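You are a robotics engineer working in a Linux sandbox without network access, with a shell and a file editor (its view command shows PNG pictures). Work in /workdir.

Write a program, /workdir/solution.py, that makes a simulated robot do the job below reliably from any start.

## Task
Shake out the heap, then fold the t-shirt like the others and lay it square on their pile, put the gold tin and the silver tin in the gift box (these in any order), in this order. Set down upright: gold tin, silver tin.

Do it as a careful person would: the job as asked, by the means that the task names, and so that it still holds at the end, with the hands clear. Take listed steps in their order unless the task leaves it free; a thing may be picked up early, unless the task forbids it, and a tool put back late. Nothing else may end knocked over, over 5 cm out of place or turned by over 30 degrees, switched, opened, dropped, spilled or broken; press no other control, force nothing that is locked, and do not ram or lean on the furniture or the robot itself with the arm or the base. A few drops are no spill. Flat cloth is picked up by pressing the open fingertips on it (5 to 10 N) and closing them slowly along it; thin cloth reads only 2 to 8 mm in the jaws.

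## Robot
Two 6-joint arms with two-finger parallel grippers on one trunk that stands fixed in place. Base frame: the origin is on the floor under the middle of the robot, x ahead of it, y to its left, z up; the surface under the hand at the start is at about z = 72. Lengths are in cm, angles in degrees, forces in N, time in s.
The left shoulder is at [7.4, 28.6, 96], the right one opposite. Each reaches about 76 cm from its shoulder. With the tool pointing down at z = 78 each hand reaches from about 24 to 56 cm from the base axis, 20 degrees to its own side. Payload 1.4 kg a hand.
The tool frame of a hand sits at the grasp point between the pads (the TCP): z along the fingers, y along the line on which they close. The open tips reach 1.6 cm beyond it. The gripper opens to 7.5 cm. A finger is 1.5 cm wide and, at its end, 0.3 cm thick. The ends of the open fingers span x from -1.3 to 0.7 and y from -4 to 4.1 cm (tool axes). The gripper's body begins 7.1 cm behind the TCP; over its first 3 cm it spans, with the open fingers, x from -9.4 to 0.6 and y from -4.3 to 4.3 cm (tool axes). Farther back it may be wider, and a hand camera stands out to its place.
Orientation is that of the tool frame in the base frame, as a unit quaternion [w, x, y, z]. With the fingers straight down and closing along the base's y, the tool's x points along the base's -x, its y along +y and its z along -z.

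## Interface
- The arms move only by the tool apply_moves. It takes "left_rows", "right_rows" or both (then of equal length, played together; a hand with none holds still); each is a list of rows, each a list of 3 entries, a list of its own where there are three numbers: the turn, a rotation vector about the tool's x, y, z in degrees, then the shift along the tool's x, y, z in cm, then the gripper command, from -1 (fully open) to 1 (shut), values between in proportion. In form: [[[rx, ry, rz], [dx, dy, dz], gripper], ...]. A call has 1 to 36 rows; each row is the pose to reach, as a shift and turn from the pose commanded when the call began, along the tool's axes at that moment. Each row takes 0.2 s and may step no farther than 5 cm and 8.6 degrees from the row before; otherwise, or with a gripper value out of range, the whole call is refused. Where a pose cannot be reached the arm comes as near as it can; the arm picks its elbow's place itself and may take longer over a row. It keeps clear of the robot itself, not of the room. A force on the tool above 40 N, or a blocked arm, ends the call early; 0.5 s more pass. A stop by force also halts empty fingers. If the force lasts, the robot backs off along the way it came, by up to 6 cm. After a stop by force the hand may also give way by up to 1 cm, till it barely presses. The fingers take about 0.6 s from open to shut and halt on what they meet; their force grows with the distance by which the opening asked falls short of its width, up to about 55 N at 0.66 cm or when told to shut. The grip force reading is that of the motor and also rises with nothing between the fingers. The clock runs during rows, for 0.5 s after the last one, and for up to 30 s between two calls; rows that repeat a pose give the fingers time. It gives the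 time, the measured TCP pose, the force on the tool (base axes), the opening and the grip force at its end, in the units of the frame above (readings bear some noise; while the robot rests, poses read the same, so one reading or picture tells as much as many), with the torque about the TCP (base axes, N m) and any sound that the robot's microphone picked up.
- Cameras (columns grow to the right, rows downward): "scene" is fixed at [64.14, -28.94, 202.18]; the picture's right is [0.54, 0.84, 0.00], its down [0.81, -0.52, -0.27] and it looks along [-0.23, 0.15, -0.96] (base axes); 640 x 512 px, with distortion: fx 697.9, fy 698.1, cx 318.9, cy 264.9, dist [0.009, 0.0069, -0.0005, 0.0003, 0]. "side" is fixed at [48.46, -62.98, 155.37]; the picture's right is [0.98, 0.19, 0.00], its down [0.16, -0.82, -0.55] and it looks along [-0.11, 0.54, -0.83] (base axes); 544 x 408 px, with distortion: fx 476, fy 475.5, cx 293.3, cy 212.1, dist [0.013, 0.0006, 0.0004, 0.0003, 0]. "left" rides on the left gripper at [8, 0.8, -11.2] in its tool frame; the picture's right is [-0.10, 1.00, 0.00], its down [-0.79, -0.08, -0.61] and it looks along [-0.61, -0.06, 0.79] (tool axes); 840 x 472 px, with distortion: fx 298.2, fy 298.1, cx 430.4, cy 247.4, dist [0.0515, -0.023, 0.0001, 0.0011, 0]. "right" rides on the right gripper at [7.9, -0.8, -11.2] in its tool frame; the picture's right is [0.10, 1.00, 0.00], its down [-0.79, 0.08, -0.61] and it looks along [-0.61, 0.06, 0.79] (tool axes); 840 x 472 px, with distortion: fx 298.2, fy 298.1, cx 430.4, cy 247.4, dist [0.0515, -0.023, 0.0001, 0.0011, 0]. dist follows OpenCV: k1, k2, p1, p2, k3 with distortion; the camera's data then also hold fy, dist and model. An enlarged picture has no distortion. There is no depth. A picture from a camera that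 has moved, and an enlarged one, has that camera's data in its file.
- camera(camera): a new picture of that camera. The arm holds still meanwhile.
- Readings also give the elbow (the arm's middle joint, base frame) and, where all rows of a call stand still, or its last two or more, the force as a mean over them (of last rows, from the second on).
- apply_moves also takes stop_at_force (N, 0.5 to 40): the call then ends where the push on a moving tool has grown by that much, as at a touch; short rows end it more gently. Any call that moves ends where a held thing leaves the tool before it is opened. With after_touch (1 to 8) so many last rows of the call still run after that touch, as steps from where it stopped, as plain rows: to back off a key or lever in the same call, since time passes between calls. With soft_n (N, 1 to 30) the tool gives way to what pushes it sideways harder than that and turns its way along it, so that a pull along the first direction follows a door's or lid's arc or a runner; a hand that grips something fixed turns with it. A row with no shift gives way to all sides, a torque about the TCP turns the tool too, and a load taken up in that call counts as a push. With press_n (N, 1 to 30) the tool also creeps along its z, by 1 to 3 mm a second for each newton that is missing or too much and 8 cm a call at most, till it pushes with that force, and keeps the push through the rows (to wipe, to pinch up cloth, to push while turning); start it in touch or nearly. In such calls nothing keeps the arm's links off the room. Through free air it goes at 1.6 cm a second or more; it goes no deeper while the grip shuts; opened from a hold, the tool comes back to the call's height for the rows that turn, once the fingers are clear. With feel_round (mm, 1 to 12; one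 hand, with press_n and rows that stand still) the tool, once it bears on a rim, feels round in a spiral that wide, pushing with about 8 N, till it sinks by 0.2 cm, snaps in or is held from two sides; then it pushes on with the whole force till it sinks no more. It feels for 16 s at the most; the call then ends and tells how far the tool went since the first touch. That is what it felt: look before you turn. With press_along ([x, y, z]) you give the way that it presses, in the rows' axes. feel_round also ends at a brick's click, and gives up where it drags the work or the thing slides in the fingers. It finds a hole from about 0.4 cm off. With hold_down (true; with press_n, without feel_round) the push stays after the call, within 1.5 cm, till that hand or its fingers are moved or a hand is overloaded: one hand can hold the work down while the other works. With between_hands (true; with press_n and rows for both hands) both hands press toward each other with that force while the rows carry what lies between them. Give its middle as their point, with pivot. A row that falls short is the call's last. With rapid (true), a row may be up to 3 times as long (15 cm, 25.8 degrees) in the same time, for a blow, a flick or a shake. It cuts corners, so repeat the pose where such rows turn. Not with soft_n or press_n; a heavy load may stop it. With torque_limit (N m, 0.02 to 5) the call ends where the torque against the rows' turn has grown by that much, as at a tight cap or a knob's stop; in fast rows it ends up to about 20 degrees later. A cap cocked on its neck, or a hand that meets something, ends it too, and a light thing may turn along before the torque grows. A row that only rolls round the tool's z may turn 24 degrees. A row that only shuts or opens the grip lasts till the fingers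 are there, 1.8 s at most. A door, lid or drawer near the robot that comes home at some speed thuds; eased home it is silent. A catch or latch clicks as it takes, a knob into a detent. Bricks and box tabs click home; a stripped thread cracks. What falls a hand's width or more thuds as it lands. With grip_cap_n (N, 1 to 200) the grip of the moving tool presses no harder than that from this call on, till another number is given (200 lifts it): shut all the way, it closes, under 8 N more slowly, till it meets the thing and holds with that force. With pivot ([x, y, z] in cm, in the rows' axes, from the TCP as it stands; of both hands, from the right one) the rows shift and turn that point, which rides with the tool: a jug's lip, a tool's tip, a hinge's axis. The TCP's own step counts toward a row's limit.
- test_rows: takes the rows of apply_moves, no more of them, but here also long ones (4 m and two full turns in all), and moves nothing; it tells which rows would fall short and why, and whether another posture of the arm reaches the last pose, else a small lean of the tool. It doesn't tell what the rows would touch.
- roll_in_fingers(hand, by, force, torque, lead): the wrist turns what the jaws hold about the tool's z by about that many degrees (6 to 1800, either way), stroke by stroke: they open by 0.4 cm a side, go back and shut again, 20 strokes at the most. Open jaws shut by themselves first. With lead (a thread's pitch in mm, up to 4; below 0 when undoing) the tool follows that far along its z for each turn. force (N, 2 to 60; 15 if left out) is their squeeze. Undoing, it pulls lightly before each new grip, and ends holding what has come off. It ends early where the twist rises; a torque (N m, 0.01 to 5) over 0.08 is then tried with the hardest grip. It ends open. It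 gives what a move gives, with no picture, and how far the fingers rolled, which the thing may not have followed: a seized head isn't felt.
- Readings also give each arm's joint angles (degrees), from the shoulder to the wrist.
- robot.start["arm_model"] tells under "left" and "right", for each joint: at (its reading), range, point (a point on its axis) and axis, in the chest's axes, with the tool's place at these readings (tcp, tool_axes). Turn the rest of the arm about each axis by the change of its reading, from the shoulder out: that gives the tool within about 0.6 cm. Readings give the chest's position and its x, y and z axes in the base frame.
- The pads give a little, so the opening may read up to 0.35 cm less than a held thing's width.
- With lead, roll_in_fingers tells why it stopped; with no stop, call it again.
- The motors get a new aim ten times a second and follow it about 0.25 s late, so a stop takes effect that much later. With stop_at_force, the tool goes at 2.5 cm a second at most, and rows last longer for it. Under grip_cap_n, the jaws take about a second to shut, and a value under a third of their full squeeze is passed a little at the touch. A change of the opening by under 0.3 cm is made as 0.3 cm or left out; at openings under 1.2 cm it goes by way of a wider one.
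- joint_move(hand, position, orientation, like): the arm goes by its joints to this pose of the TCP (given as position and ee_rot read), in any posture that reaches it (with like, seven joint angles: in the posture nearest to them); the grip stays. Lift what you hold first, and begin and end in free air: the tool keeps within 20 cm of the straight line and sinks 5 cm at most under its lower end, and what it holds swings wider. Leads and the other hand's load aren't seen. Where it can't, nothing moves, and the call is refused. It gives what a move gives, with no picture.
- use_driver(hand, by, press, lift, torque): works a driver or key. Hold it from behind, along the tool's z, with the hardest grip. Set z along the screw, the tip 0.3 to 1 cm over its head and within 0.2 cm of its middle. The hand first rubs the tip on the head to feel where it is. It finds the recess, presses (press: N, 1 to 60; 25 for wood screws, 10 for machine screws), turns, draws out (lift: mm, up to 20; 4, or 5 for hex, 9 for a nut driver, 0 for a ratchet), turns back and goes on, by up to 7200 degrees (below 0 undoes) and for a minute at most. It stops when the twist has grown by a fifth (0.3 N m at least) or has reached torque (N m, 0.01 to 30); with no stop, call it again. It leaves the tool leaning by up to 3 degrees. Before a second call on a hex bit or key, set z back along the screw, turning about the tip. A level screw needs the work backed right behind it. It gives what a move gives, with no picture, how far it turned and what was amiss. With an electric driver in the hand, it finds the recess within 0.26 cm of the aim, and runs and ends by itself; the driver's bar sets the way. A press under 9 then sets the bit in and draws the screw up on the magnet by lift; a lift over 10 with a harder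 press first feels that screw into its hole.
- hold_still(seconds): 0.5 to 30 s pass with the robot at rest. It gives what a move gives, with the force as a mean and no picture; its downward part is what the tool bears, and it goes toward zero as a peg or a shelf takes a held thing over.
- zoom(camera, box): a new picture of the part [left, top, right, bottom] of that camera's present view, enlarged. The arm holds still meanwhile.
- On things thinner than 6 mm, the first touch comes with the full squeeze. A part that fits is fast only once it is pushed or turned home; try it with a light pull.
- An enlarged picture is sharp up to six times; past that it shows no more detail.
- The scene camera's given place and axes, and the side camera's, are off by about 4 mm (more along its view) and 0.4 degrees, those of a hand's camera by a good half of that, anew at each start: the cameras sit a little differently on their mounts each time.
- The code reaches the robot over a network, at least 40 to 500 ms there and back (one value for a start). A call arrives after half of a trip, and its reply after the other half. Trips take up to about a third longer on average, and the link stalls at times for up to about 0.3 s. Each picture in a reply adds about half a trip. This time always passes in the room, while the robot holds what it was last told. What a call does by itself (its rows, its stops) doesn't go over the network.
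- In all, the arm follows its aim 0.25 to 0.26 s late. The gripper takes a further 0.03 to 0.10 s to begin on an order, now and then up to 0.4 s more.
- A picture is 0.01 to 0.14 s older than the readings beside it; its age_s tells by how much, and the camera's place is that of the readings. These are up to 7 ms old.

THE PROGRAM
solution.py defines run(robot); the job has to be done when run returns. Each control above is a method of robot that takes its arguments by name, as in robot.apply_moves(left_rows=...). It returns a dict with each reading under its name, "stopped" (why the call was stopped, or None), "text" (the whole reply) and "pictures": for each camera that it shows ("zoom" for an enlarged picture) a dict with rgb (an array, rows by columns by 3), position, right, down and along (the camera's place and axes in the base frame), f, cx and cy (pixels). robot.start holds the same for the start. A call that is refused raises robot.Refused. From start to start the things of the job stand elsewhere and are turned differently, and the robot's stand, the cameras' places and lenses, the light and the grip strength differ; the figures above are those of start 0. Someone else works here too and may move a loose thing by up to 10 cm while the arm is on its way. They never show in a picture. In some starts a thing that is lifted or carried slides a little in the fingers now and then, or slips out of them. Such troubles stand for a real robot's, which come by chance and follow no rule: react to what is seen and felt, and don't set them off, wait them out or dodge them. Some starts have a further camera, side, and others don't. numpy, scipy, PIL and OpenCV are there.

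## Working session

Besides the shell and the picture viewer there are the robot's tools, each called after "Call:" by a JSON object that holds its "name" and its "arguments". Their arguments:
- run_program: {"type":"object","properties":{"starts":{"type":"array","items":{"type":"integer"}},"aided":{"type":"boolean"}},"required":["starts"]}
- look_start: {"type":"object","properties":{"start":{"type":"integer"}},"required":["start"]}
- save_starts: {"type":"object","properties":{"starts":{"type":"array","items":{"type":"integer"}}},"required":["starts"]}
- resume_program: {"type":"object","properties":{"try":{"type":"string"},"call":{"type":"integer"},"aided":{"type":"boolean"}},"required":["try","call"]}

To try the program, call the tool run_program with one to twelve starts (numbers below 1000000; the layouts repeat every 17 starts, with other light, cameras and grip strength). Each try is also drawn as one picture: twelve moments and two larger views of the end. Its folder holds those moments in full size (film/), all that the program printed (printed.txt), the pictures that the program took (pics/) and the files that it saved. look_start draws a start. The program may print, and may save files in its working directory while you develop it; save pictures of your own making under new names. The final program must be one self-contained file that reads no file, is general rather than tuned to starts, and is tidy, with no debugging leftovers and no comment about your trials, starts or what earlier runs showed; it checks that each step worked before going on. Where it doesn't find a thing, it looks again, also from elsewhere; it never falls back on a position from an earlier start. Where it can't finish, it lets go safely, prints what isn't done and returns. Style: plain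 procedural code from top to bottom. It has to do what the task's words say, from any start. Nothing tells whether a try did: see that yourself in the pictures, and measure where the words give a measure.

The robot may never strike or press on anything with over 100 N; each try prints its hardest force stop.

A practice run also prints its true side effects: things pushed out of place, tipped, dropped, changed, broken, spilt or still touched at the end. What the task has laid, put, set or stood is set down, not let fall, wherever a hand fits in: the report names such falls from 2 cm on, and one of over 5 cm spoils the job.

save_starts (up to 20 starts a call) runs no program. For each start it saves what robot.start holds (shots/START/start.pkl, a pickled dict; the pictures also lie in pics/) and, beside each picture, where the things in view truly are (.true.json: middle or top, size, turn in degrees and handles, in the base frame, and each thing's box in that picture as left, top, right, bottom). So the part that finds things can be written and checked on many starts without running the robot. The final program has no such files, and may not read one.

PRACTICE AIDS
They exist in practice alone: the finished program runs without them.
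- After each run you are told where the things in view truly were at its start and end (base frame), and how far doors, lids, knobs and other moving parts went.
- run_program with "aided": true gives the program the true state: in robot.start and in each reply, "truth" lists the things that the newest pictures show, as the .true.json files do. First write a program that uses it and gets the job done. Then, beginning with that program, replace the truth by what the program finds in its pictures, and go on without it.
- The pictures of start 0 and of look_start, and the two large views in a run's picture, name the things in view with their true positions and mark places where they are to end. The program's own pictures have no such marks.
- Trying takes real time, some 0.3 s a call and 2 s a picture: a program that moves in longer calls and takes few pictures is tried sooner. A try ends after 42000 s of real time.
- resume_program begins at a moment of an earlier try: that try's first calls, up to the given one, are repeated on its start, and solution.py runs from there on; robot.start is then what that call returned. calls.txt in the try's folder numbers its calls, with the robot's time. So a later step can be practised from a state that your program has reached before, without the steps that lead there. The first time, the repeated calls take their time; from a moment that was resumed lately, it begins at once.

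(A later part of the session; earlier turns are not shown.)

Call:
{"name": "run_program", "arguments": {"starts": [106,109,110,111,112,113,114,115,116,123], "aided": true}}

```text
start 106: the program ran to its end; ended at 161 s after 87 calls; force stops 0; side effects: none; picture: runs/061_start106/film.png
truly, at the start (base frame, cm): teal promo t-shirt middle [48.8, -46.1, 75.5], its own corners (two of the hem, then the upper outer ends) [[54.9, -43.7, 72.1], [49.8, -48.4, 72.1], [38.0, -45.1, 72.1], [46.4, -42.2, 72.1]], the middle of its top edge [47.3, -44.0, 79.7], 17% lying open; gold tin middle [34.5, -4.6, 75.3], turned -98.0 degrees; gift box top [47.4, -10.1, 72.8], turned -98.0 degrees; silver tin middle [33.5, -11.9, 75.3], turned -98.0 degrees; barcode reader clear key middle [31.6, 18.8, 76.3], slid to -0.0 (shut 0.0, open 0.2); barcode reader power key middle [33.0, 21.2, 76.3], slid to -0.0 (shut 0.0, open 0.2); barcode reader middle [34.0, 19.0, 74.2], turned -30.0 degrees; gift tray middle [41.4, -9.3, 72.5], turned -98.0 degrees; gift box middle [47.4, -10.1, 74.9], turned -98.0 degrees; strawberry wafer pack middle [52.0, 33.5, 73.1], turned -86.0 degrees
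truly, at the end (base frame, cm): teal promo t-shirt middle [48.8, -46.1, 75.5], its own corners (two of the hem, then the upper outer ends) [[54.9, -43.7, 72.1], [49.8, -48.4, 72.1], [38.0, -45.1, 72.1], [46.4, -42.2, 72.1]], the middle of its top edge [47.3, -44.0, 79.7], 17% lying open; gold tin middle [50.6, -7.5, 75.7], turned -107.0 degrees; gift box top [48.2, -9.2, 72.8], turned -96.0 degrees; silver tin middle [45.3, -10.4, 75.7], turned -102.0 degrees; barcode reader power key middle [33.0, 21.2, 76.3], slid to -0.0 (shut 0.0, open 0.2); barcode reader clear key middle [31.6, 18.8, 76.3], slid to -0.0 (shut 0.0, open 0.2); barcode reader middle [34.0, 19.0, 74.2], turned -30.0 degrees; strawberry wafer pack middle [52.0, 33.5, 73.1], turned -86.0 degrees; folded teal t-shirt middle [46.7, -79.8, 77.8], turned -75.0 degrees; folded teal t-shirt middle [47.2, -78.7, 75.7], turned -74.0 degrees; folded teal t-shirt middle [46.9, -79.4, 73.6], turned -77.0 degrees
truly, parts that move: barcode reader clear key slides from 0 (shut) to 2 (open) mm: -0 at the start, -0 to -0 on the way, -0 at the end; barcode reader power key slides from 0 (shut) to 2 (open) mm: -0 at the start, -0 to -0 on the way, -0 at the end
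pile [ 48. -78.] 15 edge 24

start 109: the program ran to its end; ended at 306 s after 153 calls; force stops 0; side effects: none; picture: runs/061_start109/film.png
truly, at the start (base frame, cm): teal promo t-shirt middle [51.3, -42.1, 75.6], its own corners (two of the hem, then the upper outer ends) [[50.9, -49.5, 72.3], [49.2, -40.9, 74.0], [61.4, -40.6, 72.1], [43.6, -47.5, 72.1]], the middle of its top edge [56.1, -32.8, 72.3], 17% lying open; gold tin middle [41.4, -0.6, 75.3], turned -110.0 degrees; gift box top [52.9, -8.7, 72.8], turned -110.0 degrees; silver tin middle [38.9, -7.6, 75.3], turned -110.0 degrees; barcode reader clear key middle [36.6, 23.8, 76.3], slid to -0.0 (shut 0.0, open 0.2); barcode reader power key middle [38.0, 26.2, 76.3], slid to -0.0 (shut 0.0, open 0.2); barcode reader middle [39.0, 24.0, 74.2], turned -30.0 degrees; gift tray middle [47.2, -6.6, 72.5], turned -110.0 degrees; gift box middle [52.9, -8.7, 74.9], turned -110.0 degrees
truly, at the end (base frame, cm): teal promo t-shirt middle [51.3, -42.1, 75.6], its own corners (two of the hem, then the upper outer ends) [[50.9, -49.5, 72.3], [49.2, -40.9, 74.0], [61.4, -40.6, 72.1], [43.6, -47.5, 72.1]], the middle of its top edge [56.1, -32.8, 72.3], 17% lying open; gold tin middle [68.6, 22.4, 75.3], turned -90.0 degrees; gift box top [81.9, 19.6, 72.8], turned -87.0 degrees; silver tin middle [69.1, 15.0, 75.3], turned -89.0 degrees; barcode reader power key middle [38.0, 26.2, 76.3], slid to -0.0 (shut 0.0, open 0.2); barcode reader clear key middle [36.6, 23.8, 76.3], slid to -0.0 (shut 0.0, open 0.2); barcode reader middle [39.0, 24.0, 74.2], turned -30.0 degrees; strawberry wafer pack middle [57.0, 38.5, 73.1], turned -86.0 degrees; folded teal t-shirt middle [48.1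, -78.9, 77.8], turned -96.0 degrees; folded teal t-shirt middle [48.6, -78.8, 75.7], turned -95.0 degrees; folded teal t-shirt middle [48.0, -79.6, 73.6], turned -98.0 degrees
truly, parts that move: barcode reader clear key slides from 0 (shut) to 2 (open) mm: -0 at the start, -0 to -0 on the way, -0 at the end; barcode reader power key slides from 0 (shut) to 2 (open) mm: -0 at the start, -0 to -0 on the way, -0 at the end
pile [ 47. -82.] -9 edge 29
Not done: tray back; the tray did not get to its place.
Not done: gold; the gold tin was not found.
Not done: silver; the silver tin was not found.

start 110: the program ran to its end; ended at 115 s after 61 calls; force stops 0; side effects: none; picture: runs/061_start110/film.png
truly, at the start (base frame, cm): teal promo t-shirt middle [52.7, -47.9, 75.6], its own corners (two of the hem, then the upper outer ends) [[53.1, -40.6, 72.3], [54.8, -49.1, 74.0], [42.6, -49.5, 72.1], [60.4, -42.5, 72.1]], the middle of its top edge [47.9, -57.2, 72.3], 16% lying open; gold tin middle [37.7, -3.2, 75.3], turned -84.0 degrees; gift box top [51.5, -5.5, 72.8], turned -84.0 degrees; silver tin middle [38.5, -10.6, 75.3], turned -84.0 degrees; barcode reader clear key middle [36.6, 18.8, 76.3], slid to -0.0 (shut 0.0, open 0.2); barcode reader power key middle [38.0, 21.2, 76.3], slid to -0.0 (shut 0.0, open 0.2); gift tray middle [45.5, -6.1, 72.5], turned -84.0 degrees; barcode reader middle [39.0, 19.0, 74.2], turned -30.0 degrees; gift box middle [51.5, -5.5, 74.9], turned -84.0 degrees
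truly, at the end (base frame, cm): teal promo t-shirt middle [52.7, -47.9, 75.6], its own corners (two of the hem, then the upper outer ends) [[53.1, -40.6, 72.3], [54.8, -49.1, 74.0], [42.6, -49.5, 72.1], [60.4, -42.5, 72.1]], the middle of its top edge [47.9, -57.2, 72.3], 16% lying open; gold tin middle [54.3, -5.7, 75.7], turned -103.0 degrees; gift box top [51.6, -7.0, 72.8], turned -89.0 degrees; silver tin middle [48.6, -8.6, 75.7], turned -92.0 degrees; barcode reader power key middle [38.0, 21.2, 76.3], slid to -0.0 (shut 0.0, open 0.2); barcode reader clear key middle [36.6, 18.8, 76.3], slid to -0.0 (shut 0.0, open 0.2); barcode reader middle [39.0, 19.0, 74.2], turned -30.0 degrees; strawberry wafer pack middle [57.0, 33.5, 73.1], turned -86.0 degrees; folded teal t-shirt middle [46.0, -79.8, 77.8], turned -92.0 degrees; folded teal t-shirt middle [46.4, -79.3, 75.7], turned -90.0 degrees; folded teal t-shirt middle [45.8, -80.2, 73.6], turned -93.0 degrees
truly, parts that move: barcode reader clear key slides from 0 (shut) to 2 (open) mm: -0 at the start, -0 to -0 on the way, -0 at the end; barcode reader power key slides from 0 (shut) to 2 (open) mm: -0 at the start, -0 to -0 on the way, -0 at the end
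pile [ 47. -84.] -4 edge 28

start 111: the program ran to its end; ended at 144 s after 88 calls; force stops 0; side effects: none; picture: runs/061_start111/film.png
truly, at the start (base frame, cm): teal promo t-shirt middle [40.2, -33.9, 75.5], its own corners (two of the hem, then the upper outer ends) [[34.1, -36.4, 72.1], [39.2, -31.6, 72.1], [51.0, -34.9, 72.1], [42.5, -37.8, 72.1]], the middle of its top edge [41.7, -36.1, 79.6], 17% lying open; gold tin middle [27.5, 11.6, 75.3], turned -81.0 degrees; gift box top [41.5, 10.0, 72.8], turned -81.0 degrees; silver tin middle [28.7, 4.3, 75.3], turned -81.0 degrees; barcode reader power key middle [28.0, 36.2, 76.3], slid to -0.0 (shut 0.0, open 0.2); barcode reader clear key middle [26.6, 33.8, 76.3], slid to -0.0 (shut 0.0, open 0.2); barcode reader middle [29.0, 34.0, 74.2], turned -30.0 degrees; strawberry wafer pack middle [47.0, 48.5, 73.1], turned -86.0 degrees; gift tray middle [35.5, 9.1, 72.5], turned -81.0 degrees; gift box middle [41.5, 10.0, 74.9], turned -81.0 degrees
truly, at the end (base frame, cm): teal promo t-shirt middle [40.2, -33.9, 75.5], its own corners (two of the hem, then the upper outer ends) [[34.1, -36.4, 72.1], [39.2, -31.6, 72.1], [51.0, -34.9, 72.1], [42.5, -37.8, 72.1]], the middle of its top edge [41.7, -36.1, 79.6], 17% lying open; gold tin middle [45.9, 7.6, 75.7], turned -69.0 degrees; gift box top [42.0, 9.6, 72.8], turned -80.0 degrees; silver tin middle [41.3, 10.4, 76.2], turned -148.0 degrees; barcode reader power key middle [28.0, 36.2, 76.3], slid to -0.0 (shut 0.0, open 0.2); barcode reader clear key middle [26.6, 33.8, 76.3], slid to -0.0 (shut 0.0, open 0.2); barcode reader middle [29.0, 34.0, 74.2], turned -30.0 degrees; folded teal t-shirt middle [41.8, -69.1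, 77.8], turned -111.0 degrees; folded teal t-shirt middle [42.4, -69.0, 75.7], turned -110.0 degrees; strawberry wafer pack middle [47.0, 48.5, 73.1], turned -86.0 degrees; folded teal t-shirt middle [41.6, -69.2, 73.6], turned -113.0 degrees; t-shirt board middle [41.8, -69.2, 72.3], turned -111.0 degrees; gift tray middle [35.5, 8.6, 72.5], turned -82.0 degrees; gift box middle [42.0, 9.6, 74.9], turned -80.0 degrees
truly, parts that move: barcode reader power key slides from 0 (shut) to 2 (open) mm: -0 at the start, -0 to -0 on the way, -0 at the end; barcode reader clear key slides from 0 (shut) to 2 (open) mm: -0 at the start, -0 to -0 on the way, -0 at the end
pile [ 42. -72.] -17 edge 18

start 112: the program ran to its end; ended at 103 s after 59 calls; force stops 0; side effects: none; picture: runs/061_start112/film.png
truly, at the start (base frame, cm): teal promo t-shirt middle [52.7, -37.9, 75.6], its own corners (two of the hem, then the upper outer ends) [[53.1, -30.6, 72.3], [54.8, -39.1, 74.0], [42.6, -39.5, 72.1], [60.4, -32.5, 72.1]], the middle of its top edge [47.9, -47.2, 72.3], 16% lying open; gold tin middle [37.2, 4.4, 75.3], turned -83.0 degrees; gift box top [51.1, 2.5, 72.8], turned -83.0 degrees; silver tin middle [38.1, -2.9, 75.3], turned -83.0 degrees; barcode reader power key middle [38.0, 31.2, 76.3], slid to -0.0 (shut 0.0, open 0.2); barcode reader clear key middle [36.6, 28.8, 76.3], slid to -0.0 (shut 0.0, open 0.2); barcode reader middle [39.0, 29.0, 74.2], turned -30.0 degrees; strawberry wafer pack middle [57.0, 43.5, 73.1], turned -86.0 degrees; gift tray middle [45.1, 1.7, 72.5], turned -83.0 degrees; gift box middle [51.1, 2.5, 74.9], turned -83.0 degrees
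truly, at the end (base frame, cm): teal promo t-shirt middle [52.7, -37.9, 75.6], its own corners (two of the hem, then the upper outer ends) [[53.1, -30.6, 72.3], [54.8, -39.1, 74.0], [42.6, -39.5, 72.1], [60.4, -32.5, 72.1]], the middle of its top edge [47.9, -47.2, 72.3], 16% lying open; gold tin middle [52.3, 0.2, 75.7], turned -64.0 degrees; gift box top [49.9, 1.6, 72.8], turned -83.0 degrees; silver tin middle [47.4, 2.9, 75.7], turned -74.0 degrees; barcode reader power key middle [38.0, 31.2, 76.3], slid to -0.0 (shut 0.0, open 0.2); barcode reader clear key middle [36.6, 28.8, 76.3], slid to -0.0 (shut 0.0, open 0.2); barcode reader middle [39.0, 29.0, 74.2], turned -30.0 degrees; folded teal t-shirt middle [50.6, -68.4, 77.8], turned -75.0 degrees; folded teal t-shirt middle [51.1, -67.3, 75.7], turned -74.0 degrees; folded teal t-shirt middle [50.8, -68.0, 73.6], turned -76.0 degrees; strawberry wafer pack middle [57.0, 43.5, 73.1], turned -86.0 degrees; t-shirt board middle [50.6, -68.5, 72.3], turned -75.0 degrees
truly, parts that move: barcode reader power key slides from 0 (shut) to 2 (open) mm: -0 at the start, -0 to -0 on the way, -0 at the end; barcode reader clear key slides from 0 (shut) to 2 (open) mm: -0 at the start, -0 to -0 on the way, -0 at the end
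pile [ 53. -72.] 12 edge 28

start 113: the program ran to its end; ended at 95 s after 59 calls; force stops 0; side effects: none; picture: runs/061_start113/film.png
truly, at the start (base frame, cm): teal promo t-shirt middle [56.3, -47.1, 75.6], its own corners (two of the hem, then the upper outer ends) [[55.9, -54.5, 72.3], [54.2, -45.9, 74.0], [66.4, -45.6, 72.1], [48.6, -52.5, 72.1]], the middle of its top edge [61.1, -37.8, 72.3], 17% lying open; gold tin middle [42.8, -5.8, 75.3], turned -90.0 degrees; gift box top [56.3, -9.4, 72.8], turned -90.0 degrees; silver tin middle [42.8, -13.2, 75.3], turned -90.0 degrees; barcode reader clear key middle [41.6, 18.8, 76.3], slid to -0.0 (shut 0.0, open 0.2); barcode reader power key middle [43.0, 21.2, 76.3], slid to -0.0 (shut 0.0, open 0.2); barcode reader middle [44.0, 19.0, 74.2], turned -30.0 degrees; gift tray middle [50.3, -9.5, 72.5], turned -90.0 degrees; gift box middle [56.3, -9.4, 74.9], turned -90.0 degrees
truly, at the end (base frame, cm): teal promo t-shirt middle [56.3, -47.1, 75.6], its own corners (two of the hem, then the upper outer ends) [[55.9, -54.5, 72.3], [54.2, -45.9, 74.0], [66.4, -45.6, 72.1], [48.6, -52.5, 72.1]], the middle of its top edge [61.1, -37.8, 72.3], 17% lying open; gold tin middle [58.9, -8.2, 75.7], turned -67.0 degrees; gift box top [56.0, -8.9, 72.8], turned -92.0 degrees; silver tin middle [53.7, -9.8, 75.7], turned -95.0 degrees; barcode reader power key middle [43.0, 21.2, 76.3], slid to -0.0 (shut 0.0, open 0.2); barcode reader clear key middle [41.6, 18.8, 76.3], slid to -0.0 (shut 0.0, open 0.2); barcode reader middle [44.0, 19.0, 74.2], turned -30.0 degrees
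truly, parts that move: barcode reader clear key slides from 0 (shut) to 2 (open) mm: -0 at the start, -0 to -0 on the way, -0 at the end; barcode reader power key slides from 0 (shut) to 2 (open) mm: -0 at the start, -0 to -0 on the way, -0 at the end
pile [ 54. -74.] 16 edge 34

start 114: the program ran to its end; ended at 161 s after 79 calls; force stops 0; side effects: none; picture: runs/061_start114/film.png
truly, at the start (base frame, cm): teal promo t-shirt middle [43.8, -41.1, 75.5], its own corners (two of the hem, then the upper outer ends) [[49.9, -38.7, 72.1], [44.8, -43.4, 72.1], [33.0, -40.1, 72.1], [41.4, -37.2, 72.1]], the middle of its top edge [42.3, -39.0, 79.7], 17% lying open; gold tin middle [30.7, 0.1, 75.3], turned -111.0 degrees; gift box top [42.0, -8.2, 72.8], turned -111.0 degrees; silver tin middle [28.0, -6.8, 75.3], turned -111.0 degrees; barcode reader clear key middle [26.6, 23.8, 76.3], slid to -0.0 (shut 0.0, open 0.2); gift box middle [42.0, -8.2, 74.9], turned -111.0 degrees; gift tray middle [36.4, -6.1, 72.5], turned -111.0 degrees; barcode reader power key middle [28.0, 26.2, 76.3], slid to -0.0 (shut 0.0, open 0.2); barcode reader middle [29.0, 24.0, 74.2], turned -30.0 degrees
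truly, at the end (base frame, cm): teal promo t-shirt middle [43.8, -41.1, 75.5], its own corners (two of the hem, then the upper outer ends) [[49.9, -38.7, 72.1], [44.8, -43.4, 72.1], [33.0, -40.1, 72.1], [41.4, -37.2, 72.1]], the middle of its top edge [42.3, -39.0, 79.7], 17% lying open; gold tin middle [44.9, -3.7, 75.7], turned -115.0 degrees; gift box top [42.6, -5.6, 72.8], turned -95.0 degrees; silver tin middle [40.5, -7.5, 75.7], turned -107.0 degrees; barcode reader power key middle [28.0, 26.2, 76.3], slid to -0.0 (shut 0.0, open 0.2); barcode reader clear key middle [26.6, 23.8, 76.3], slid to -0.0 (shut 0.0, open 0.2); barcode reader middle [29.0, 24.0, 74.2], turned -30.0 degrees; strawberry wafer pack middle [47.0, 38.5, 73.1], turned -86.0 degrees; folded teal t-shirt middle [38.8, -77.5, 77.8], turned -110.0 degrees; folded teal t-shirt middle [39.3, -77.5, 75.7], turned -109.0 degrees; folded teal t-shirt middle [38.6, -77.7, 73.6], turned -111.0 degrees; t-shirt board middle [38.7, -77.6, 72.3], turned -110.0 degrees
truly, parts that move: barcode reader clear key slides from 0 (shut) to 2 (open) mm: -0 at the start, -0 to -0 on the way, -0 at the end; barcode reader power key slides from 0 (shut) to 2 (open) mm: -0 at the start, -0 to -0 on the way, -0 at the end
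pile [ 37. -77.] -25 edge 19

start 115: the program ran to its end; ended at 97 s after 59 calls; force stops 0; side effects: none; picture: runs/061_start115/film.png
truly, at the start (base frame, cm): teal promo t-shirt middle [51.3, -47.1, 75.6], its own corners (two of the hem, then the upper outer ends) [[50.9, -54.5, 72.3], [49.2, -45.9, 74.0], [61.4, -45.6, 72.1], [43.6, -52.5, 72.1]], the middle of its top edge [56.1, -37.8, 72.3], 17% lying open; gold tin middle [39.1, -4.2, 75.3], turned -101.0 degrees; gift box top [51.6, -10.3, 72.8], turned -101.0 degrees; silver tin middle [37.7, -11.4, 75.3], turned -101.0 degrees; barcode reader power key middle [38.0, 21.2, 76.3], slid to -0.0 (shut 0.0, open 0.2); barcode reader clear key middle [36.6, 18.8, 76.3], slid to -0.0 (shut 0.0, open 0.2); barcode reader middle [39.0, 19.0, 74.2], turned -30.0 degrees; gift tray middle [45.7, -9.2, 72.5], turned -101.0 degrees; strawberry wafer pack middle [57.0, 33.5, 73.1], turned -86.0 degrees; gift box middle [51.6, -10.3, 74.9], turned -101.0 degrees
truly, at the end (base frame, cm): teal promo t-shirt middle [51.3, -47.1, 75.6], its own corners (two of the hem, then the upper outer ends) [[50.9, -54.5, 72.3], [49.2, -45.9, 74.0], [61.4, -45.6, 72.1], [43.6, -52.5, 72.1]], the middle of its top edge [56.1, -37.8, 72.3], 17% lying open; gold tin middle [54.4, -6.6, 75.7], turned -109.0 degrees; gift box top [51.9, -8.4, 72.8], turned -97.0 degrees; silver tin middle [49.0, -9.7, 75.7], turned -101.0 degrees; barcode reader power key middle [38.0, 21.2, 76.3], slid to -0.0 (shut 0.0, open 0.2); barcode reader clear key middle [36.6, 18.8, 76.3], slid to -0.0 (shut 0.0, open 0.2); barcode reader middle [39.0, 19.0, 74.2], turned -30.0 degrees; folded teal t-shirt middle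 [47.1, -75.5, 77.8], turned -99.0 degrees; folded teal t-shirt middle [47.6, -75.7, 75.7], turned -98.0 degrees; strawberry wafer pack middle [57.0, 33.5, 73.1], turned -86.0 degrees; folded teal t-shirt middle [47.0, -76.4, 73.6], turned -101.0 degrees; t-shirt board middle [47.1, -75.6, 72.3], turned -99.0 degrees
truly, parts that move: barcode reader power key slides from 0 (shut) to 2 (open) mm: -0 at the start, -0 to -0 on the way, -0 at the end; barcode reader clear key slides from 0 (shut) to 2 (open) mm: -0 at the start, -0 to -0 on the way, -0 at the end
pile [ 48. -76.] -14 edge 28

start 116: the program ran to its end; ended at 102 s after 62 calls; force stops 0; side effects: none; picture: runs/061_start116/film.png
truly, at the start (base frame, cm): teal promo t-shirt middle [48.8, -36.1, 75.5], its own corners (two of the hem, then the upper outer ends) [[54.9, -33.7, 72.1], [49.8, -38.4, 72.1], [38.0, -35.1, 72.1], [46.4, -32.2, 72.1]], the middle of its top edge [47.3, -34.0, 79.7], 17% lying open; gold tin middle [34.7, 2.9, 75.3], turned -76.0 degrees; gift box top [48.7, 2.6, 72.8], turned -76.0 degrees; silver tin middle [36.5, -4.3, 75.3], turned -76.0 degrees; barcode reader clear key middle [31.6, 28.8, 76.3], slid to -0.0 (shut 0.0, open 0.2); barcode reader power key middle [33.0, 31.2, 76.3], slid to -0.0 (shut 0.0, open 0.2); barcode reader middle [34.0, 29.0, 74.2], turned -30.0 degrees; gift tray middle [42.9, 1.1, 72.5], turned -76.0 degrees; gift box middle [48.7, 2.6, 74.9], turned -76.0 degrees
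truly, at the end (base frame, cm): teal promo t-shirt middle [48.8, -36.1, 75.5], its own corners (two of the hem, then the upper outer ends) [[54.9, -33.7, 72.1], [49.8, -38.4, 72.1], [38.0, -35.1, 72.1], [46.4, -32.2, 72.1]], the middle of its top edge [47.3, -34.0, 79.7], 17% lying open; gold tin middle [51.1, 1.7, 75.7], turned -67.0 degrees; gift box top [48.9, 3.6, 72.8], turned -77.0 degrees; silver tin middle [46.5, 4.7, 75.7], turned -60.0 degrees; barcode reader power key middle [33.0, 31.2, 76.3], slid to -0.0 (shut 0.0, open 0.2); barcode reader clear key middle [31.6, 28.8, 76.3], slid to -0.0 (shut 0.0, open 0.2); barcode reader middle [34.0, 29.0, 74.2], turned -30.0 degrees; folded teal t-shirt middle [44.1, -73.0, 77.8], turned -97.0 degrees; folded teal t-shirt middle [44.6, -73.1, 75.7], turned -96.0 degrees; strawberry wafer pack middle [52.0, 43.5, 73.1], turned -86.0 degrees; folded teal t-shirt middle [44.0, -73.8, 73.6], turned -99.0 degrees; t-shirt board middle [44.1, -73.1, 72.3], turned -98.0 degrees
truly, parts that move: barcode reader clear key slides from 0 (shut) to 2 (open) mm: -0 at the start, -0 to -0 on the way, -0 at the end; barcode reader power key slides from 0 (shut) to 2 (open) mm: -0 at the start, -0 to -0 on the way, -0 at the end
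pile [ 44. -73.] -6 edge 23

start 123: the program ran to its end; ended at 302 s after 177 calls; force stops 0; side effects: none; picture: runs/061_start123/film.png
truly, at the start (base frame, cm): teal promo t-shirt middle [48.8, -46.1, 75.5], its own corners (two of the hem, then the upper outer ends) [[54.9, -43.7, 72.1], [49.8, -48.4, 72.1], [38.0, -45.1, 72.1], [46.4, -42.2, 72.1]], the middle of its top edge [47.3, -44.0, 79.7], 17% lying open; gold tin middle [34.5, -4.6, 75.3], turned -98.0 degrees; gift box top [47.4, -10.1, 72.8], turned -98.0 degrees; silver tin middle [33.5, -11.9, 75.3], turned -98.0 degrees; barcode reader clear key middle [31.6, 18.8, 76.3], slid to -0.0 (shut 0.0, open 0.2); barcode reader power key middle [33.0, 21.2, 76.3], slid to -0.0 (shut 0.0, open 0.2); barcode reader middle [34.0, 19.0, 74.2], turned -30.0 degrees; gift tray middle [41.4, -9.3, 72.5], turned -98.0 degrees; gift box middle [47.4, -10.1, 74.9], turned -98.0 degrees
truly, at the end (base frame, cm): teal promo t-shirt middle [48.8, -46.1, 75.5], its own corners (two of the hem, then the upper outer ends) [[54.9, -43.7, 72.1], [49.8, -48.4, 72.1], [38.0, -45.1, 72.1], [46.4, -42.2, 72.1]], the middle of its top edge [47.3, -44.0, 79.7], 17% lying open; gold tin middle [31.5, -3.0, 74.0], turned -40.0 degrees; gift box top [46.1, -8.8, 72.8], turned -94.0 degrees; silver tin middle [48.1, -7.3, 75.7], turned -69.0 degrees; barcode reader power key middle [33.0, 21.2, 76.3], slid to -0.0 (shut 0.0, open 0.2); barcode reader clear key middle [31.6, 18.8, 76.3], slid to -0.0 (shut 0.0, open 0.2); barcode reader middle [34.0, 19.0, 74.2], turned -30.0 degrees; strawberry wafer pack middle [52.0, 33.5, 73.1], turned -86.0 degrees; folded teal t-shirt middle [46.7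, -79.8, 77.8], turned -75.0 degrees; folded teal t-shirt middle [47.2, -78.7, 75.7], turned -74.0 degrees; folded teal t-shirt middle [46.9, -79.4, 73.6], turned -77.0 degrees
truly, parts that move: barcode reader clear key slides from 0 (shut) to 2 (open) mm: -0 at the start, -0 to -0 on the way, -0 at the end; barcode reader power key slides from 0 (shut) to 2 (open) mm: -0 at the start, -0 to -0 on the way, -0 at the end
pile [ 48. -78.] 15 edge 23
Not done: tray back; the tray did not get to its place.
Not done: gold; the gold tin was not set down in the box.
```

```bash
cd /workdir && cut -c1-150 runs/061_start109/log.txt | sed -n 13,52p; echo; cut -c1-150 runs/061_start111/log.txt | sed -n '/locate_tin/,$p'
```

```text
11 look_at<locate_pile t=16/19 r 37.4,-68.9,101.0,-51,30,0 e0.4,0.1,0.4 1° F-2,3,-1 w7.50
12 look_at<locate_pile right
margins [84.12]
13 park t=19/22 r 22.0,-54.0,100.0,-56,8,0 e0.1,-0.4,-0.5 0° F0,-0,1 w7.50
14 slide_tray<clear_table t=23/25 l 35.5,-2.1,81.8,-9,-0,-90 e0.3,0.2,0.2 1° F0,1,0 w7.50
15 slide_tray<clear_table left
16 drag_tray<slide_tray t=26/28 l 34.7,-0.3,76.8,-9,-0,-90 e0.0,-0.4,0.3 2° F-0,-0,0 w3.04
17 drag_tray<slide_tray t=29/32 l 34.7,-0.3,74.8,-9,-0,-90 e0.3,-0.1,-0.8 2° F1,1,1 w0.27
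18 drag_tray<slide_tray t=33/39 l 58.8,19.4,74.9,0,12,-90 e-2.6,0.3,-1.1 5° F-1,-1,-2 w0.30
19 drag_tray<slide_tray t=35/40 l 58.8,19.4,74.9,0,12,-90 e-0.4,0.2,-0.5 1° F-3,0,-2 w0.32
20 let_go<drag_tray t=36/42 l 58.4,19.6,74.6,0,12,-90 e1.1,-0.2,-0.0 2° F0,-0,-1 w3.01
21 let_go<drag_tray t=38/43 l 59.5,19.4,84.6,0,14,-90 e0.4,0.1,0.9 4° F1,-1,-0 w3.01
22 park<slide_tray t=42/46 l 26.0,42.0,100.0,31,6,0 e-1.0,-0.1,-2.0 5° F0,0,-0 w3.01
23 locate_tray<slide_tray scene [[51, -50, 72], [49, -41, 74], [61, -41, 72], [44, -48, 72]] neck [56.1, -32.8, 72.3] open 0.17
24 look_at<locate_tray t=45/49 l 45.6,22.7,101.0,-10,20,0 e-0.5,0.0,0.3 1° F-2,0,-2 w7.50
25 look_at<locate_tray left
26 park<locate_tray t=47/53 l 26.0,42.0,100.0,31,6,0 e0.7,-0.1,-0.3 1° F2,-1,1 w7.50
tray [[68.5, 19.5], 0.0, 0.76] [59.5, 18.5, 0.0]
27 slide_tray<put_tray_back t=52/56 l 55.1,19.5,81.8,0,2,-90 e-0.0,0.1,1.0 1° F1,-1,1 w7.50
28 slide_tray<put_tray_back left
29 drag_tray<slide_tray t=54/59 l 57.0,19.0,76.8,0,8,-90 e0.3,-0.2,0.6 2° F-1,-1,1 w2.98
30 drag_tray<slide_tray t=57/61 l 57.0,19.0,74.8,0,8,-90 e-0.5,0.2,-1.2 1° F1,0,0 w0.00
31 let_go<drag_tray t=58/62 l 56.5,19.2,73.9,0,8,-90 e0.1,-0.1,-0.2 1° F-2,0,-0 w3.00
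32 let_go<drag_tray t=59/63 l 56.6,19.1,83.7,0,8,-90 e-0.4,0.1,-0.8 1° F-0,-0,-1 w3.00
33 park<slide_tray t=64/66 l 26.0,42.0,100.0,31,6,0 e0.3,0.0,0.7 0° F1,-1,1 w3.00
34 locate_tray<slide_tray scene [[51, -50, 72], [49, -41, 74], [61, -41, 72], [44, -48, 72]] neck [56.1, -32.8, 72.3] open 0.17
35 look_at<locate_tray t=66/69 l 42.4,22.9,101.0,-11,20,0 e-0.5,0.1,0.3 1° F0,0,0 w7.50
36 look_at<locate_tray left
37 park<locate_tray t=69/72 l 26.0,42.0,100.0,31,6,0 e0.3,-0.3,-0.3 1° F2,1,1 w7.50
tray [[68.2, 19.5], 0.0, 0.73] [34.9, -4.7, -9.0]
38 slide_tray<put_tray_back t=74/75 l 54.9,19.5,81.8,0,2,-90 e0.3,0.0,1.0 1° F2,-1,-0 w7.50
39 slide_tray<put_tray_back left
40 drag_tray<slide_tray t=76/78 l 57.2,19.2,76.8,0,8,-90 e0.2,-0.1,0.3 1° F2,-1,1 w3.01
41 drag_tray<slide_tray t=79/81 l 57.2,19.2,74.8,0,8,-90 e-0.4,0.2,-1.4 0° F-1,-0,0 w0.00
42 let_go<drag_tray t=81/82 l 56.8,19.5,73.7,0,8,-90 e0.3,-0.0,0.0 1° F0,-0,0 w3.00
43 let_go<drag_tray t=82/83 l 57.1,19.4,83.7,0,8,-90 e-0.4,-0.0,-0.6 1° F-0,-1,-1 w3.00
44 park<slide_tray t=86/86 l 26.0,42.0,100.0,31,6,0 e0.2,0.0,0.7 0° F0,-0,-0 w3.00
45 locate_tray<slide_tray scene [[51, -50, 72], [49, -41, 74], [61, -41, 72], [44, -48, 72]] neck [56.1, -32.8, 72.3] open 0.17
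46 look_at<locate_tray t=89/89 l 42.2,22.9,101.0,-11,20,0 e-0.6,-0.1,0.2 1° F-1,1,-0 w7.50
47 look_at<locate_tray left

61 locate_tin<put_tin_in_box scene [[34, -36, 72], [39, -32, 72], [51, -35, 72], [42, -38, 72]] neck [41.7, -36.1, 79.6] open 0.17
tin gold 0.69
tin silver 0.47
62 reaches<<genexpr> test_rows
63 take_tin<carry_tin t=110/121 l 27.5,11.5,82.6,-41,0,0 e0.2,-0.5,1.1 2° F-0,-1,1 w7.49
64 take_tin<carry_tin left
tin gold 0.62
65 take_tin<carry_tin t=112/123 l 27.5,10.5,77.1,-41,0,0 e0.2,0.0,0.0 2° F-0,0,1 w6.79
66 take_tin<carry_tin t=115/126 l 27.7,10.5,77.1,-41,0,0 e-0.1,0.1,-0.2 1° F-1,-0,1 w3.99
67 carry_tin<put_tin_in_box t=118/130 l 44.3,8.6,83.9,-29,0,0 e-0.0,-0.0,0.1 2° F-0,0,-1 w3.99
68 carry_tin<put_tin_in_box left
69 carry_tin<put_tin_in_box t=118/132 l 44.3,7.8,83.4,-29,0,0 e0.2,0.3,0.0 1° F-2,1,-1 w3.99
70 carry_tin<put_tin_in_box t=120/134 l 44.2,7.9,76.7,-29,-0,0 e0.2,-0.2,0.6 2° F1,0,2 w3.99
71 leave_tin<carry_tin t=121/135 l 44.4,7.7,77.3,-29,-0,0 e-0.0,-0.1,-0.0 2° F1,0,1 w5.39
72 leave_tin<carry_tin t=123/136 l 44.4,7.7,85.3,-29,-0,0 e-0.5,0.3,-1.7 1° F-0,1,-1 w5.39
73 park<leave_tin t=125/138 l 26.0,42.0,100.0,31,6,0 e-0.1,-0.0,-0.2 1° F-1,-1,-1 w5.39
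74 locate_tin<put_tin_in_box scene [[34, -36, 72], [39, -32, 72], [51, -35, 72], [42, -38, 72]] neck [41.7, -36.1, 79.6] open 0.17
tin gold 0.77
tin silver 0.46
75 locate_tin<put_tin_in_box scene [[34, -36, 72], [39, -32, 72], [51, -35, 72], [42, -38, 72]] neck [41.7, -36.1, 79.6] open 0.17
tin silver 0.46
tin gold 0.77
76 reaches<<genexpr> test_rows
77 take_tin<carry_tin t=129/143 l 33.6,6.2,82.4,9,7,0 e0.4,-0.4,1.9 2° F0,1,1 w7.31
78 take_tin<carry_tin left
tin silver 0.43
79 take_tin<carry_tin t=131/145 l 31.5,5.4,76.9,9,7,0 e-0.0,-0.2,-0.2 2° F0,1,1 w6.79
80 take_tin<carry_tin t=134/147 l 31.5,5.2,76.7,9,7,0 e-0.1,0.1,-0.2 1° F-0,0,1 w3.81
81 carry_tin<put_tin_in_box t=136/150 l 39.2,11.4,83.5,-29,7,0 e-0.2,0.2,-0.5 1° F-2,2,-1 w3.81
82 carry_tin<put_tin_in_box left
83 carry_tin<put_tin_in_box t=137/152 l 39.7,10.7,83.0,-29,7,0 e0.1,0.3,0.2 1° F-2,1,-1 w3.81
84 carry_tin<put_tin_in_box t=139/155 l 39.4,10.8,76.4,-29,6,0 e0.5,-0.2,1.3 1° F0,0,9 w3.74
85 leave_tin<carry_tin t=140/156 l 39.9,10.7,77.7,-29,6,0 e0.0,0.1,0.1 1° F-0,1,1 w5.35
86 leave_tin<carry_tin t=142/157 l 39.9,10.7,85.8,-29,6,0 e-0.7,0.3,-2.2 1° F1,-0,-0 w5.35
87 park<leave_tin t=144/159 l 26.0,42.0,100.0,31,6,0 e0.1,-0.5,-0.2 1° F-0,-0,-1 w5.35
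88 locate_tin<put_tin_in_box scene [[34, -36, 72], [39, -32, 72], [51, -35, 72], [42, -38, 72]] neck [41.7, -36.1, 79.6] open 0.17
tin silver 0.55
tin gold 0.81
```

```bash
cd /workdir && cut -c1-130 runs/061_start123/log.txt | sed -n 13,75p; grep '^tray' runs/061_start123/log.txt; cut -c1-130 runs/061_start123/log.txt | sed -n '/locate_tin/,$p' | head -24
```

```text
11 park t=13/17 r 22.0,-54.0,100.0,-56,8,0 e0.1,-0.4,-0.5 1° F1,0,1 w7.50
12 slide_tray<clear_table t=18/20 l 28.1,-6.5,81.8,-8,-0,-90 e0.0,-0.4,0.7 1° F0,1,1 w7.50
13 slide_tray<clear_table left
14 slide_tray<clear_table t=20/23 l 26.2,-10.8,81.8,-9,-4,-90 e-0.2,-0.2,-0.3 1° F1,-2,-1 w7.50
15 slide_tray<clear_table left
16 park<slide_tray t=24/27 l 26.0,42.0,100.0,31,6,0 e0.1,0.7,-1.0 0° F-1,-1,-2 w7.50
17 locate_tray<slide_tray scene [[55, -44, 72], [50, -48, 72], [38, -45, 72], [46, -42, 72]] neck [47.3, -44.0, 79.7] open 0.17
tray [[41.2, -8.2], -7.5, 1.09] [58.0, 11.0, 0.0]
18 slide_tray<clear_table t=29/32 l 28.1,-6.5,81.8,-8,-0,-90 e0.2,-0.7,1.0 1° F0,-0,1 w7.50
19 slide_tray<clear_table left
20 slide_tray<clear_table t=31/35 l 26.0,-11.1,81.8,-9,-4,-90 e-0.5,0.0,-0.1 1° F1,-1,1 w7.50
21 slide_tray<clear_table left
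22 drag_tray<slide_tray t=33/37 l 25.8,-12.9,76.8,-8,2,-90 e0.5,0.2,-0.1 1° F-0,1,1 w3.06
23 drag_tray<slide_tray t=36/41 l 25.8,-12.9,74.8,-8,2,-90 e0.1,0.1,-0.0 1° F-0,1,1 w0.25
24 drag_tray<slide_tray t=43/51 l 56.6,8.3,74.8,0,18,-90 e0.2,-1.8,0.4 5° F-2,-2,4 w0.27
25 drag_tray<slide_tray t=44/53 l 56.6,8.3,74.8,0,18,-90 e0.1,-0.4,0.4 5° F2,-5,5 w0.27
26 let_go<drag_tray t=45/54 l 56.6,7.9,75.5,0,18,-90 e0.0,1.7,-0.4 2° F-1,-2,3 w2.96
27 let_go<drag_tray t=46/55 l 56.7,9.6,85.1,0,18,-90 e-1.0,0.7,-2.1 1° F-0,0,0 w2.96
28 park<slide_tray t=50/58 l 26.0,42.0,100.0,31,6,0 e0.4,0.3,1.1 1° F-1,-0,0 w2.96
29 locate_tray<slide_tray scene [[55, -44, 72], [50, -48, 72], [38, -45, 72], [46, -42, 72]] neck [47.3, -44.0, 79.7] open 0.17
tray [[69.2, 12.0], -2.5, 0.82] [58.0, 11.0, 0.0]
30 slide_tray<put_tray_back t=55/62 l 55.7,12.6,81.8,-2,10,-90 e-0.3,-0.3,1.0 1° F-3,2,-1 w7.26
31 slide_tray<put_tray_back left
32 slide_tray<put_tray_back t=57/65 l 58.0,9.7,81.7,-6,18,-90 e0.4,-0.0,-0.0 1° F-0,1,0 w7.26
33 slide_tray<put_tray_back left
34 park<slide_tray t=62/70 l 26.0,42.0,100.0,31,6,0 e-0.2,0.4,-1.2 1° F0,-0,0 w7.26
35 locate_tray<slide_tray scene [[55, -44, 72], [50, -48, 72], [38, -45, 72], [46, -42, 72]] neck [47.3, -44.0, 79.7] open 0.17
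tray [[69.2, 12.0], -2.5, 0.83] [28.1, -6.5, -7.5]
36 slide_tray<put_tray_back t=66/74 l 55.7,12.6,81.8,-2,10,-90 e-0.2,-0.3,0.9 1° F-1,0,0 w7.26
37 slide_tray<put_tray_back left
38 slide_tray<put_tray_back t=68/76 l 58.0,9.4,81.7,-6,18,-90 e0.0,-0.0,0.3 1° F-1,-0,0 w7.26
39 slide_tray<put_tray_back left
40 drag_tray<slide_tray t=70/79 l 57.8,9.8,76.7,-6,18,-90 e0.2,-0.2,0.1 1° F1,-0,1 w2.96
41 drag_tray<slide_tray t=73/82 l 57.8,9.8,74.7,-6,18,-90 e-0.2,-0.0,0.4 1° F-2,-1,8 w0.36
42 drag_tray<slide_tray t=79/93 l 33.0,-10.4,74.9,-6,11,-90 e2.4,1.5,-0.3 5° F3,2,6 w0.27
43 drag_tray<slide_tray t=80/95 l 33.0,-10.4,74.9,-6,11,-90 e-1.5,-0.2,-0.3 4° F1,4,2 w0.27
44 let_go<drag_tray t=82/96 l 31.5,-10.6,74.9,-6,11,-90 e-0.4,-0.5,-0.3 2° F-0,1,1 w2.94
45 let_go<drag_tray t=83/97 l 31.1,-11.1,84.6,-6,11,-90 e-0.1,-0.4,-1.3 1° F-1,2,-0 w2.96
46 park<slide_tray t=87/100 l 26.0,42.0,100.0,31,6,0 e-0.7,-0.3,0.5 0° F-1,-1,-2 w2.96
47 locate_tray<slide_tray scene [[55, -44, 72], [50, -48, 72], [38, -45, 72], [46, -42, 72]] neck [47.3, -44.0, 79.7] open 0.17
tray [[47.0, -8.2], -9.12, 1.13] [28.1, -6.5, -7.5]
48 slide_tray<put_tray_back t=92/104 l 33.9,-6.1,81.8,-9,-0,-90 e0.4,-0.2,1.2 1° F1,-1,0 w7.26
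49 slide_tray<put_tray_back left
50 slide_tray<put_tray_back t=94/107 l 32.5,-10.8,81.8,-9,6,-90 e0.1,0.2,-0.0 1° F0,0,0 w7.26
51 slide_tray<put_tray_back left
52 slide_tray<put_tray_back t=97/110 l 33.7,-18.2,80.7,-0,70,-90 e-0.0,0.1,2.1 1° F-0,3,1 w7.26
    TEXT  left hand out of reach, approached as far as the arm can: row 11 (row 11: the arm would meet the robot's body; short by 
53 slide_tray<put_tray_back left
54 park<slide_tray t=102/114 l 26.0,42.0,100.0,31,6,0 e0.1,-0.2,-0.6 0° F-2,-1,-1 w7.26
55 locate_tray<slide_tray scene [[55, -44, 72], [50, -48, 72], [38, -45, 72], [46, -42, 72]] neck [47.3, -44.0, 79.7] open 0.17
tray [[47.0, -8.2], -9.12, 1.12] [28.1, -6.5, -7.5]
56 slide_tray<put_tray_back t=106/119 l 33.9,-6.1,81.8,-9,-0,-90 e0.2,-0.1,1.0 1° F-1,1,1 w7.26
57 slide_tray<put_tray_back left
58 slide_tray<put_tray_back t=108/121 l 32.5,-10.8,81.8,-9,6,-90 e-0.5,0.1,0.0 1° F-1,2,1 w7.26
59 slide_tray<put_tray_back left
60 slide_tray<put_tray_back t=111/125 l 33.2,-18.3,80.6,0,74,-90 e0.3,0.4,3.5 1° F0,0,2 w7.26
    TEXT  left hand out of reach, approached as far as the arm can: row 10 (row 10: the arm would meet the robot's body; short by 
61 slide_tray<put_tray_back t=112/125 l 36.4,-18.0,86.1,1,63,-90 e-0.0,-0.4,0.4 2° F0,0,-0 w7.26
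62 slide_tray<put_tray_back left
63 park<slide_tray t=117/130 l 26.0,42.0,100.0,31,6,0 e-0.1,0.4,-0.7 1° F-2,-1,-1 w7.26
64 locate_tray<slide_tray scene [[55, -44, 72], [50, -48, 72], [38, -45, 72], [46, -42, 72]] neck [47.3, -44.0, 79.7] open 0.17
tray [[47.0, -8.2], -9.12, 1.12] [28.1, -6.5, -7.5]
65 slide_tray<put_tray_back t=122/135 l 33.9,-6.1,81.8,-9,-0,-90 e0.5,-0.4,1.0 2° F0,1,1 w7.26
tray [[41.2, -8.2], -7.5, 1.09] [58.0, 11.0, 0.0]
tray [[69.2, 12.0], -2.5, 0.82] [58.0, 11.0, 0.0]
tray [[69.2, 12.0], -2.5, 0.83] [28.1, -6.5, -7.5]
tray [[47.0, -8.2], -9.12, 1.13] [28.1, -6.5, -7.5]
tray [[47.0, -8.2], -9.12, 1.12] [28.1, -6.5, -7.5]
tray [[47.0, -8.2], -9.12, 1.12] [28.1, -6.5, -7.5]
tray [[47.0, -8.2], -9.12, 1.12] [28.1, -6.5, -7.5]
tray [[47.0, -8.2], -9.12, 1.13] [28.1, -6.5, -7.5]
tray [[47.0, -8.2], -9.12, 1.12] [28.1, -6.5, -7.5]
tray [[47.0, -8.2], -9.12, 1.12] [28.1, -6.5, -7.5]
tray [[47.0, -8.2], -9.12, 1.13] [28.1, -6.5, -7.5]
tray [[47.0, -8.2], -9.12, 1.13] [28.1, -6.5, -7.5]
116 locate_tin<put_tin_in_box scene [[55, -44, 72], [50, -48, 72], [38, -45, 72], [46, -42, 72]] neck [47.3, -44.0, 79.7] open 0.1
tin gold 0.45
tin silver 0.84
117 reaches<<genexpr> test_rows
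118 take_tin<carry_tin t=212/225 r 29.0,-0.8,82.2,52,10,0 e0.1,0.3,0.5 1° F-1,1,-1 w7.50
119 take_tin<carry_tin right
tin gold 0.18
120 leave_tin<carry_tin t=213/227 r 29.1,-0.5,82.8,52,10,0 e-0.0,0.0,0.0 1° F0,0,0 w7.50
121 leave_tin<carry_tin t=214/227 r 29.1,-0.5,90.8,52,10,0 e-0.3,-0.3,-1.3 1° F-0,-0,-0 w7.50
122 park<leave_tin t=218/230 r 22.0,-54.0,100.0,-56,8,0 e0.1,0.4,0.6 1° F-1,1,-1 w7.50
123 locate_tin<put_tin_in_box scene [[55, -44, 72], [50, -48, 72], [38, -45, 72], [46, -42, 72]] neck [47.3, -44.0, 79.7] open 0.1
tin gold 0.46
tin silver 0.84
124 reaches<<genexpr> test_rows
125 take_tin<carry_tin t=222/234 r 29.0,-0.8,82.2,52,10,0 e0.4,0.1,0.9 1° F0,0,1 w7.50
126 take_tin<carry_tin right
tin gold 0.18
127 leave_tin<carry_tin t=223/235 r 29.4,-0.7,83.1,52,10,0 e-0.0,0.0,0.0 1° F1,0,1 w7.50
128 leave_tin<carry_tin t=225/236 r 29.4,-0.7,91.1,52,10,0 e-0.3,-0.5,-1.3 1° F-0,-1,-1 w7.50
129 park<leave_tin t=228/238 r 22.0,-54.0,100.0,-56,8,0 e-0.1,-0.0,0.4 1° F-1,2,-0 w7.50
130 locate_tin<put_tin_in_box scene [[55, -44, 72], [50, -48, 72], [38, -45, 72], [46, -42, 72]] neck [47.3, -44.0, 79.7] open 0.1
tin gold 0.45
tin silver 0.84
131 reaches<<genexpr> test_rows
```

```bash
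cd /workdir && grep -E '^tray|drag_tray<' runs/061_start109/log.txt | cut -c1-120 | sed -n 5,40p; ls runs/061_start109/pics | grep png | sed -n 12,22p; python3 -c "
import cv2,numpy as np,glob
L=sorted(glob.glob('runs/061_start109/pics/*_left.png'));S=sorted(glob.glob('runs/061_start109/pics/*_scene.png'))
a=np.hstack([cv2.resize(cv2.imread(S[3]),(840,672)),cv2.resize(cv2.imread(S[-1]),(840,672))])
cv2.imwrite('tmp/m.png',np.vstack([a,np.hstack([cv2.imread(L[3]),cv2.imread(L[4])])]))"
```

```text
tray [[68.5, 19.5], 0.0, 0.76] [59.5, 18.5, 0.0]
29 drag_tray<slide_tray t=54/59 l 57.0,19.0,76.8,0,8,-90 e0.3,-0.2,0.6 2° F-1,-1,1 w2.98
30 drag_tray<slide_tray t=57/61 l 57.0,19.0,74.8,0,8,-90 e-0.5,0.2,-1.2 1° F1,0,0 w0.00
tray [[68.2, 19.5], 0.0, 0.73] [34.9, -4.7, -9.0]
40 drag_tray<slide_tray t=76/78 l 57.2,19.2,76.8,0,8,-90 e0.2,-0.1,0.3 1° F2,-1,1 w3.01
41 drag_tray<slide_tray t=79/81 l 57.2,19.2,74.8,0,8,-90 e-0.4,0.2,-1.4 0° F-1,-0,0 w0.00
tray [[69.0, 19.5], 0.0, 0.71] [34.9, -4.7, -9.0]
51 drag_tray<slide_tray t=99/98 l 58.2,19.2,76.8,-1,10,-90 e0.4,-0.4,0.2 1° F1,-0,-1 w2.95
52 drag_tray<slide_tray t=102/101 l 58.2,19.2,74.8,-1,10,-90 e-0.3,0.2,-0.9 0° F1,-0,0 w0.00
tray [[69.0, 19.5], 0.0, 0.72] [34.9, -4.7, -9.0]
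62 drag_tray<slide_tray t=122/118 l 58.2,19.2,76.8,-1,10,-90 e0.3,-0.4,0.4 1° F-0,1,1 w2.97
63 drag_tray<slide_tray t=125/120 l 58.2,19.2,74.8,-1,10,-90 e-0.5,0.2,-1.3 1° F3,-1,-2 w0.00
tray [[69.2, 19.5], 0.0, 0.73] [34.9, -4.7, -9.0]
73 drag_tray<slide_tray t=145/137 l 58.4,19.2,76.8,0,10,-90 e0.2,-0.3,0.1 1° F-0,-0,-0 w3.01
74 drag_tray<slide_tray t=148/139 l 58.4,19.2,74.8,0,10,-90 e-0.3,0.3,-1.2 0° F1,-0,1 w0.00
tray [[70.0, 19.5], 0.0, 0.72] [34.9, -4.7, -9.0]
84 drag_tray<slide_tray t=166/156 l 59.1,19.4,76.8,-2,12,-90 e0.1,-0.1,-0.1 1° F-1,1,-0 w2.97
85 drag_tray<slide_tray t=170/158 l 59.1,19.4,74.8,-2,12,-90 e-0.6,0.1,-1.3 1° F-1,1,1 w0.00
tray [[70.8, 19.5], 0.0, 0.73] [34.9, -4.7, -9.0]
95 drag_tray<slide_tray t=189/175 l 59.8,19.5,76.8,-1,14,-90 e0.1,-0.3,0.4 1° F2,0,0 w2.98
96 drag_tray<slide_tray t=193/178 l 59.8,19.5,74.8,-1,14,-90 e-0.4,0.2,-1.4 0° F2,-0,-2 w0.00
tray [[71.5, 19.5], 0.0, 0.71] [34.9, -4.7, -9.0]
106 drag_tray<slide_tray t=212/195 l 60.5,19.5,76.7,-2,16,-90 e0.3,-0.4,0.2 1° F-1,-0,1 w3.03
107 drag_tray<slide_tray t=216/198 l 60.5,19.5,74.7,-2,16,-90 e-0.6,0.3,-1.4 1° F-1,0,0 w0.00
tray [[72.0, 19.5], 0.0, 0.73] [34.9, -4.7, -9.0]
117 drag_tray<slide_tray t=235/214 l 61.0,19.5,76.7,-2,16,-90 e0.1,-0.3,0.1 1° F2,-1,-0 w3.00
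118 drag_tray<slide_tray t=238/216 l 61.0,19.5,74.7,-2,16,-90 e-0.5,0.2,-1.5 1° F1,-1,-0 w0.00
tray [[72.8, 19.5], 0.0, 0.72] [34.9, -4.7, -9.0]
128 drag_tray<slide_tray t=257/232 l 61.5,19.6,76.7,-2,18,-90 e-0.1,-0.4,0.0 1° F1,0,0 w3.01
129 drag_tray<slide_tray t=261/234 l 61.5,19.6,74.7,-2,18,-90 e-0.4,0.2,-1.5 1° F-0,0,0 w0.00
tray [[72.8, 19.5], 0.0, 0.72] [34.9, -4.7, -9.0]
029_scene.png
031_left.png
035_left.png
043_scene.png
045_left.png
049_left.png
058_scene.png
060_left.png
064_left.png
073_scene.png
075_left.png
```

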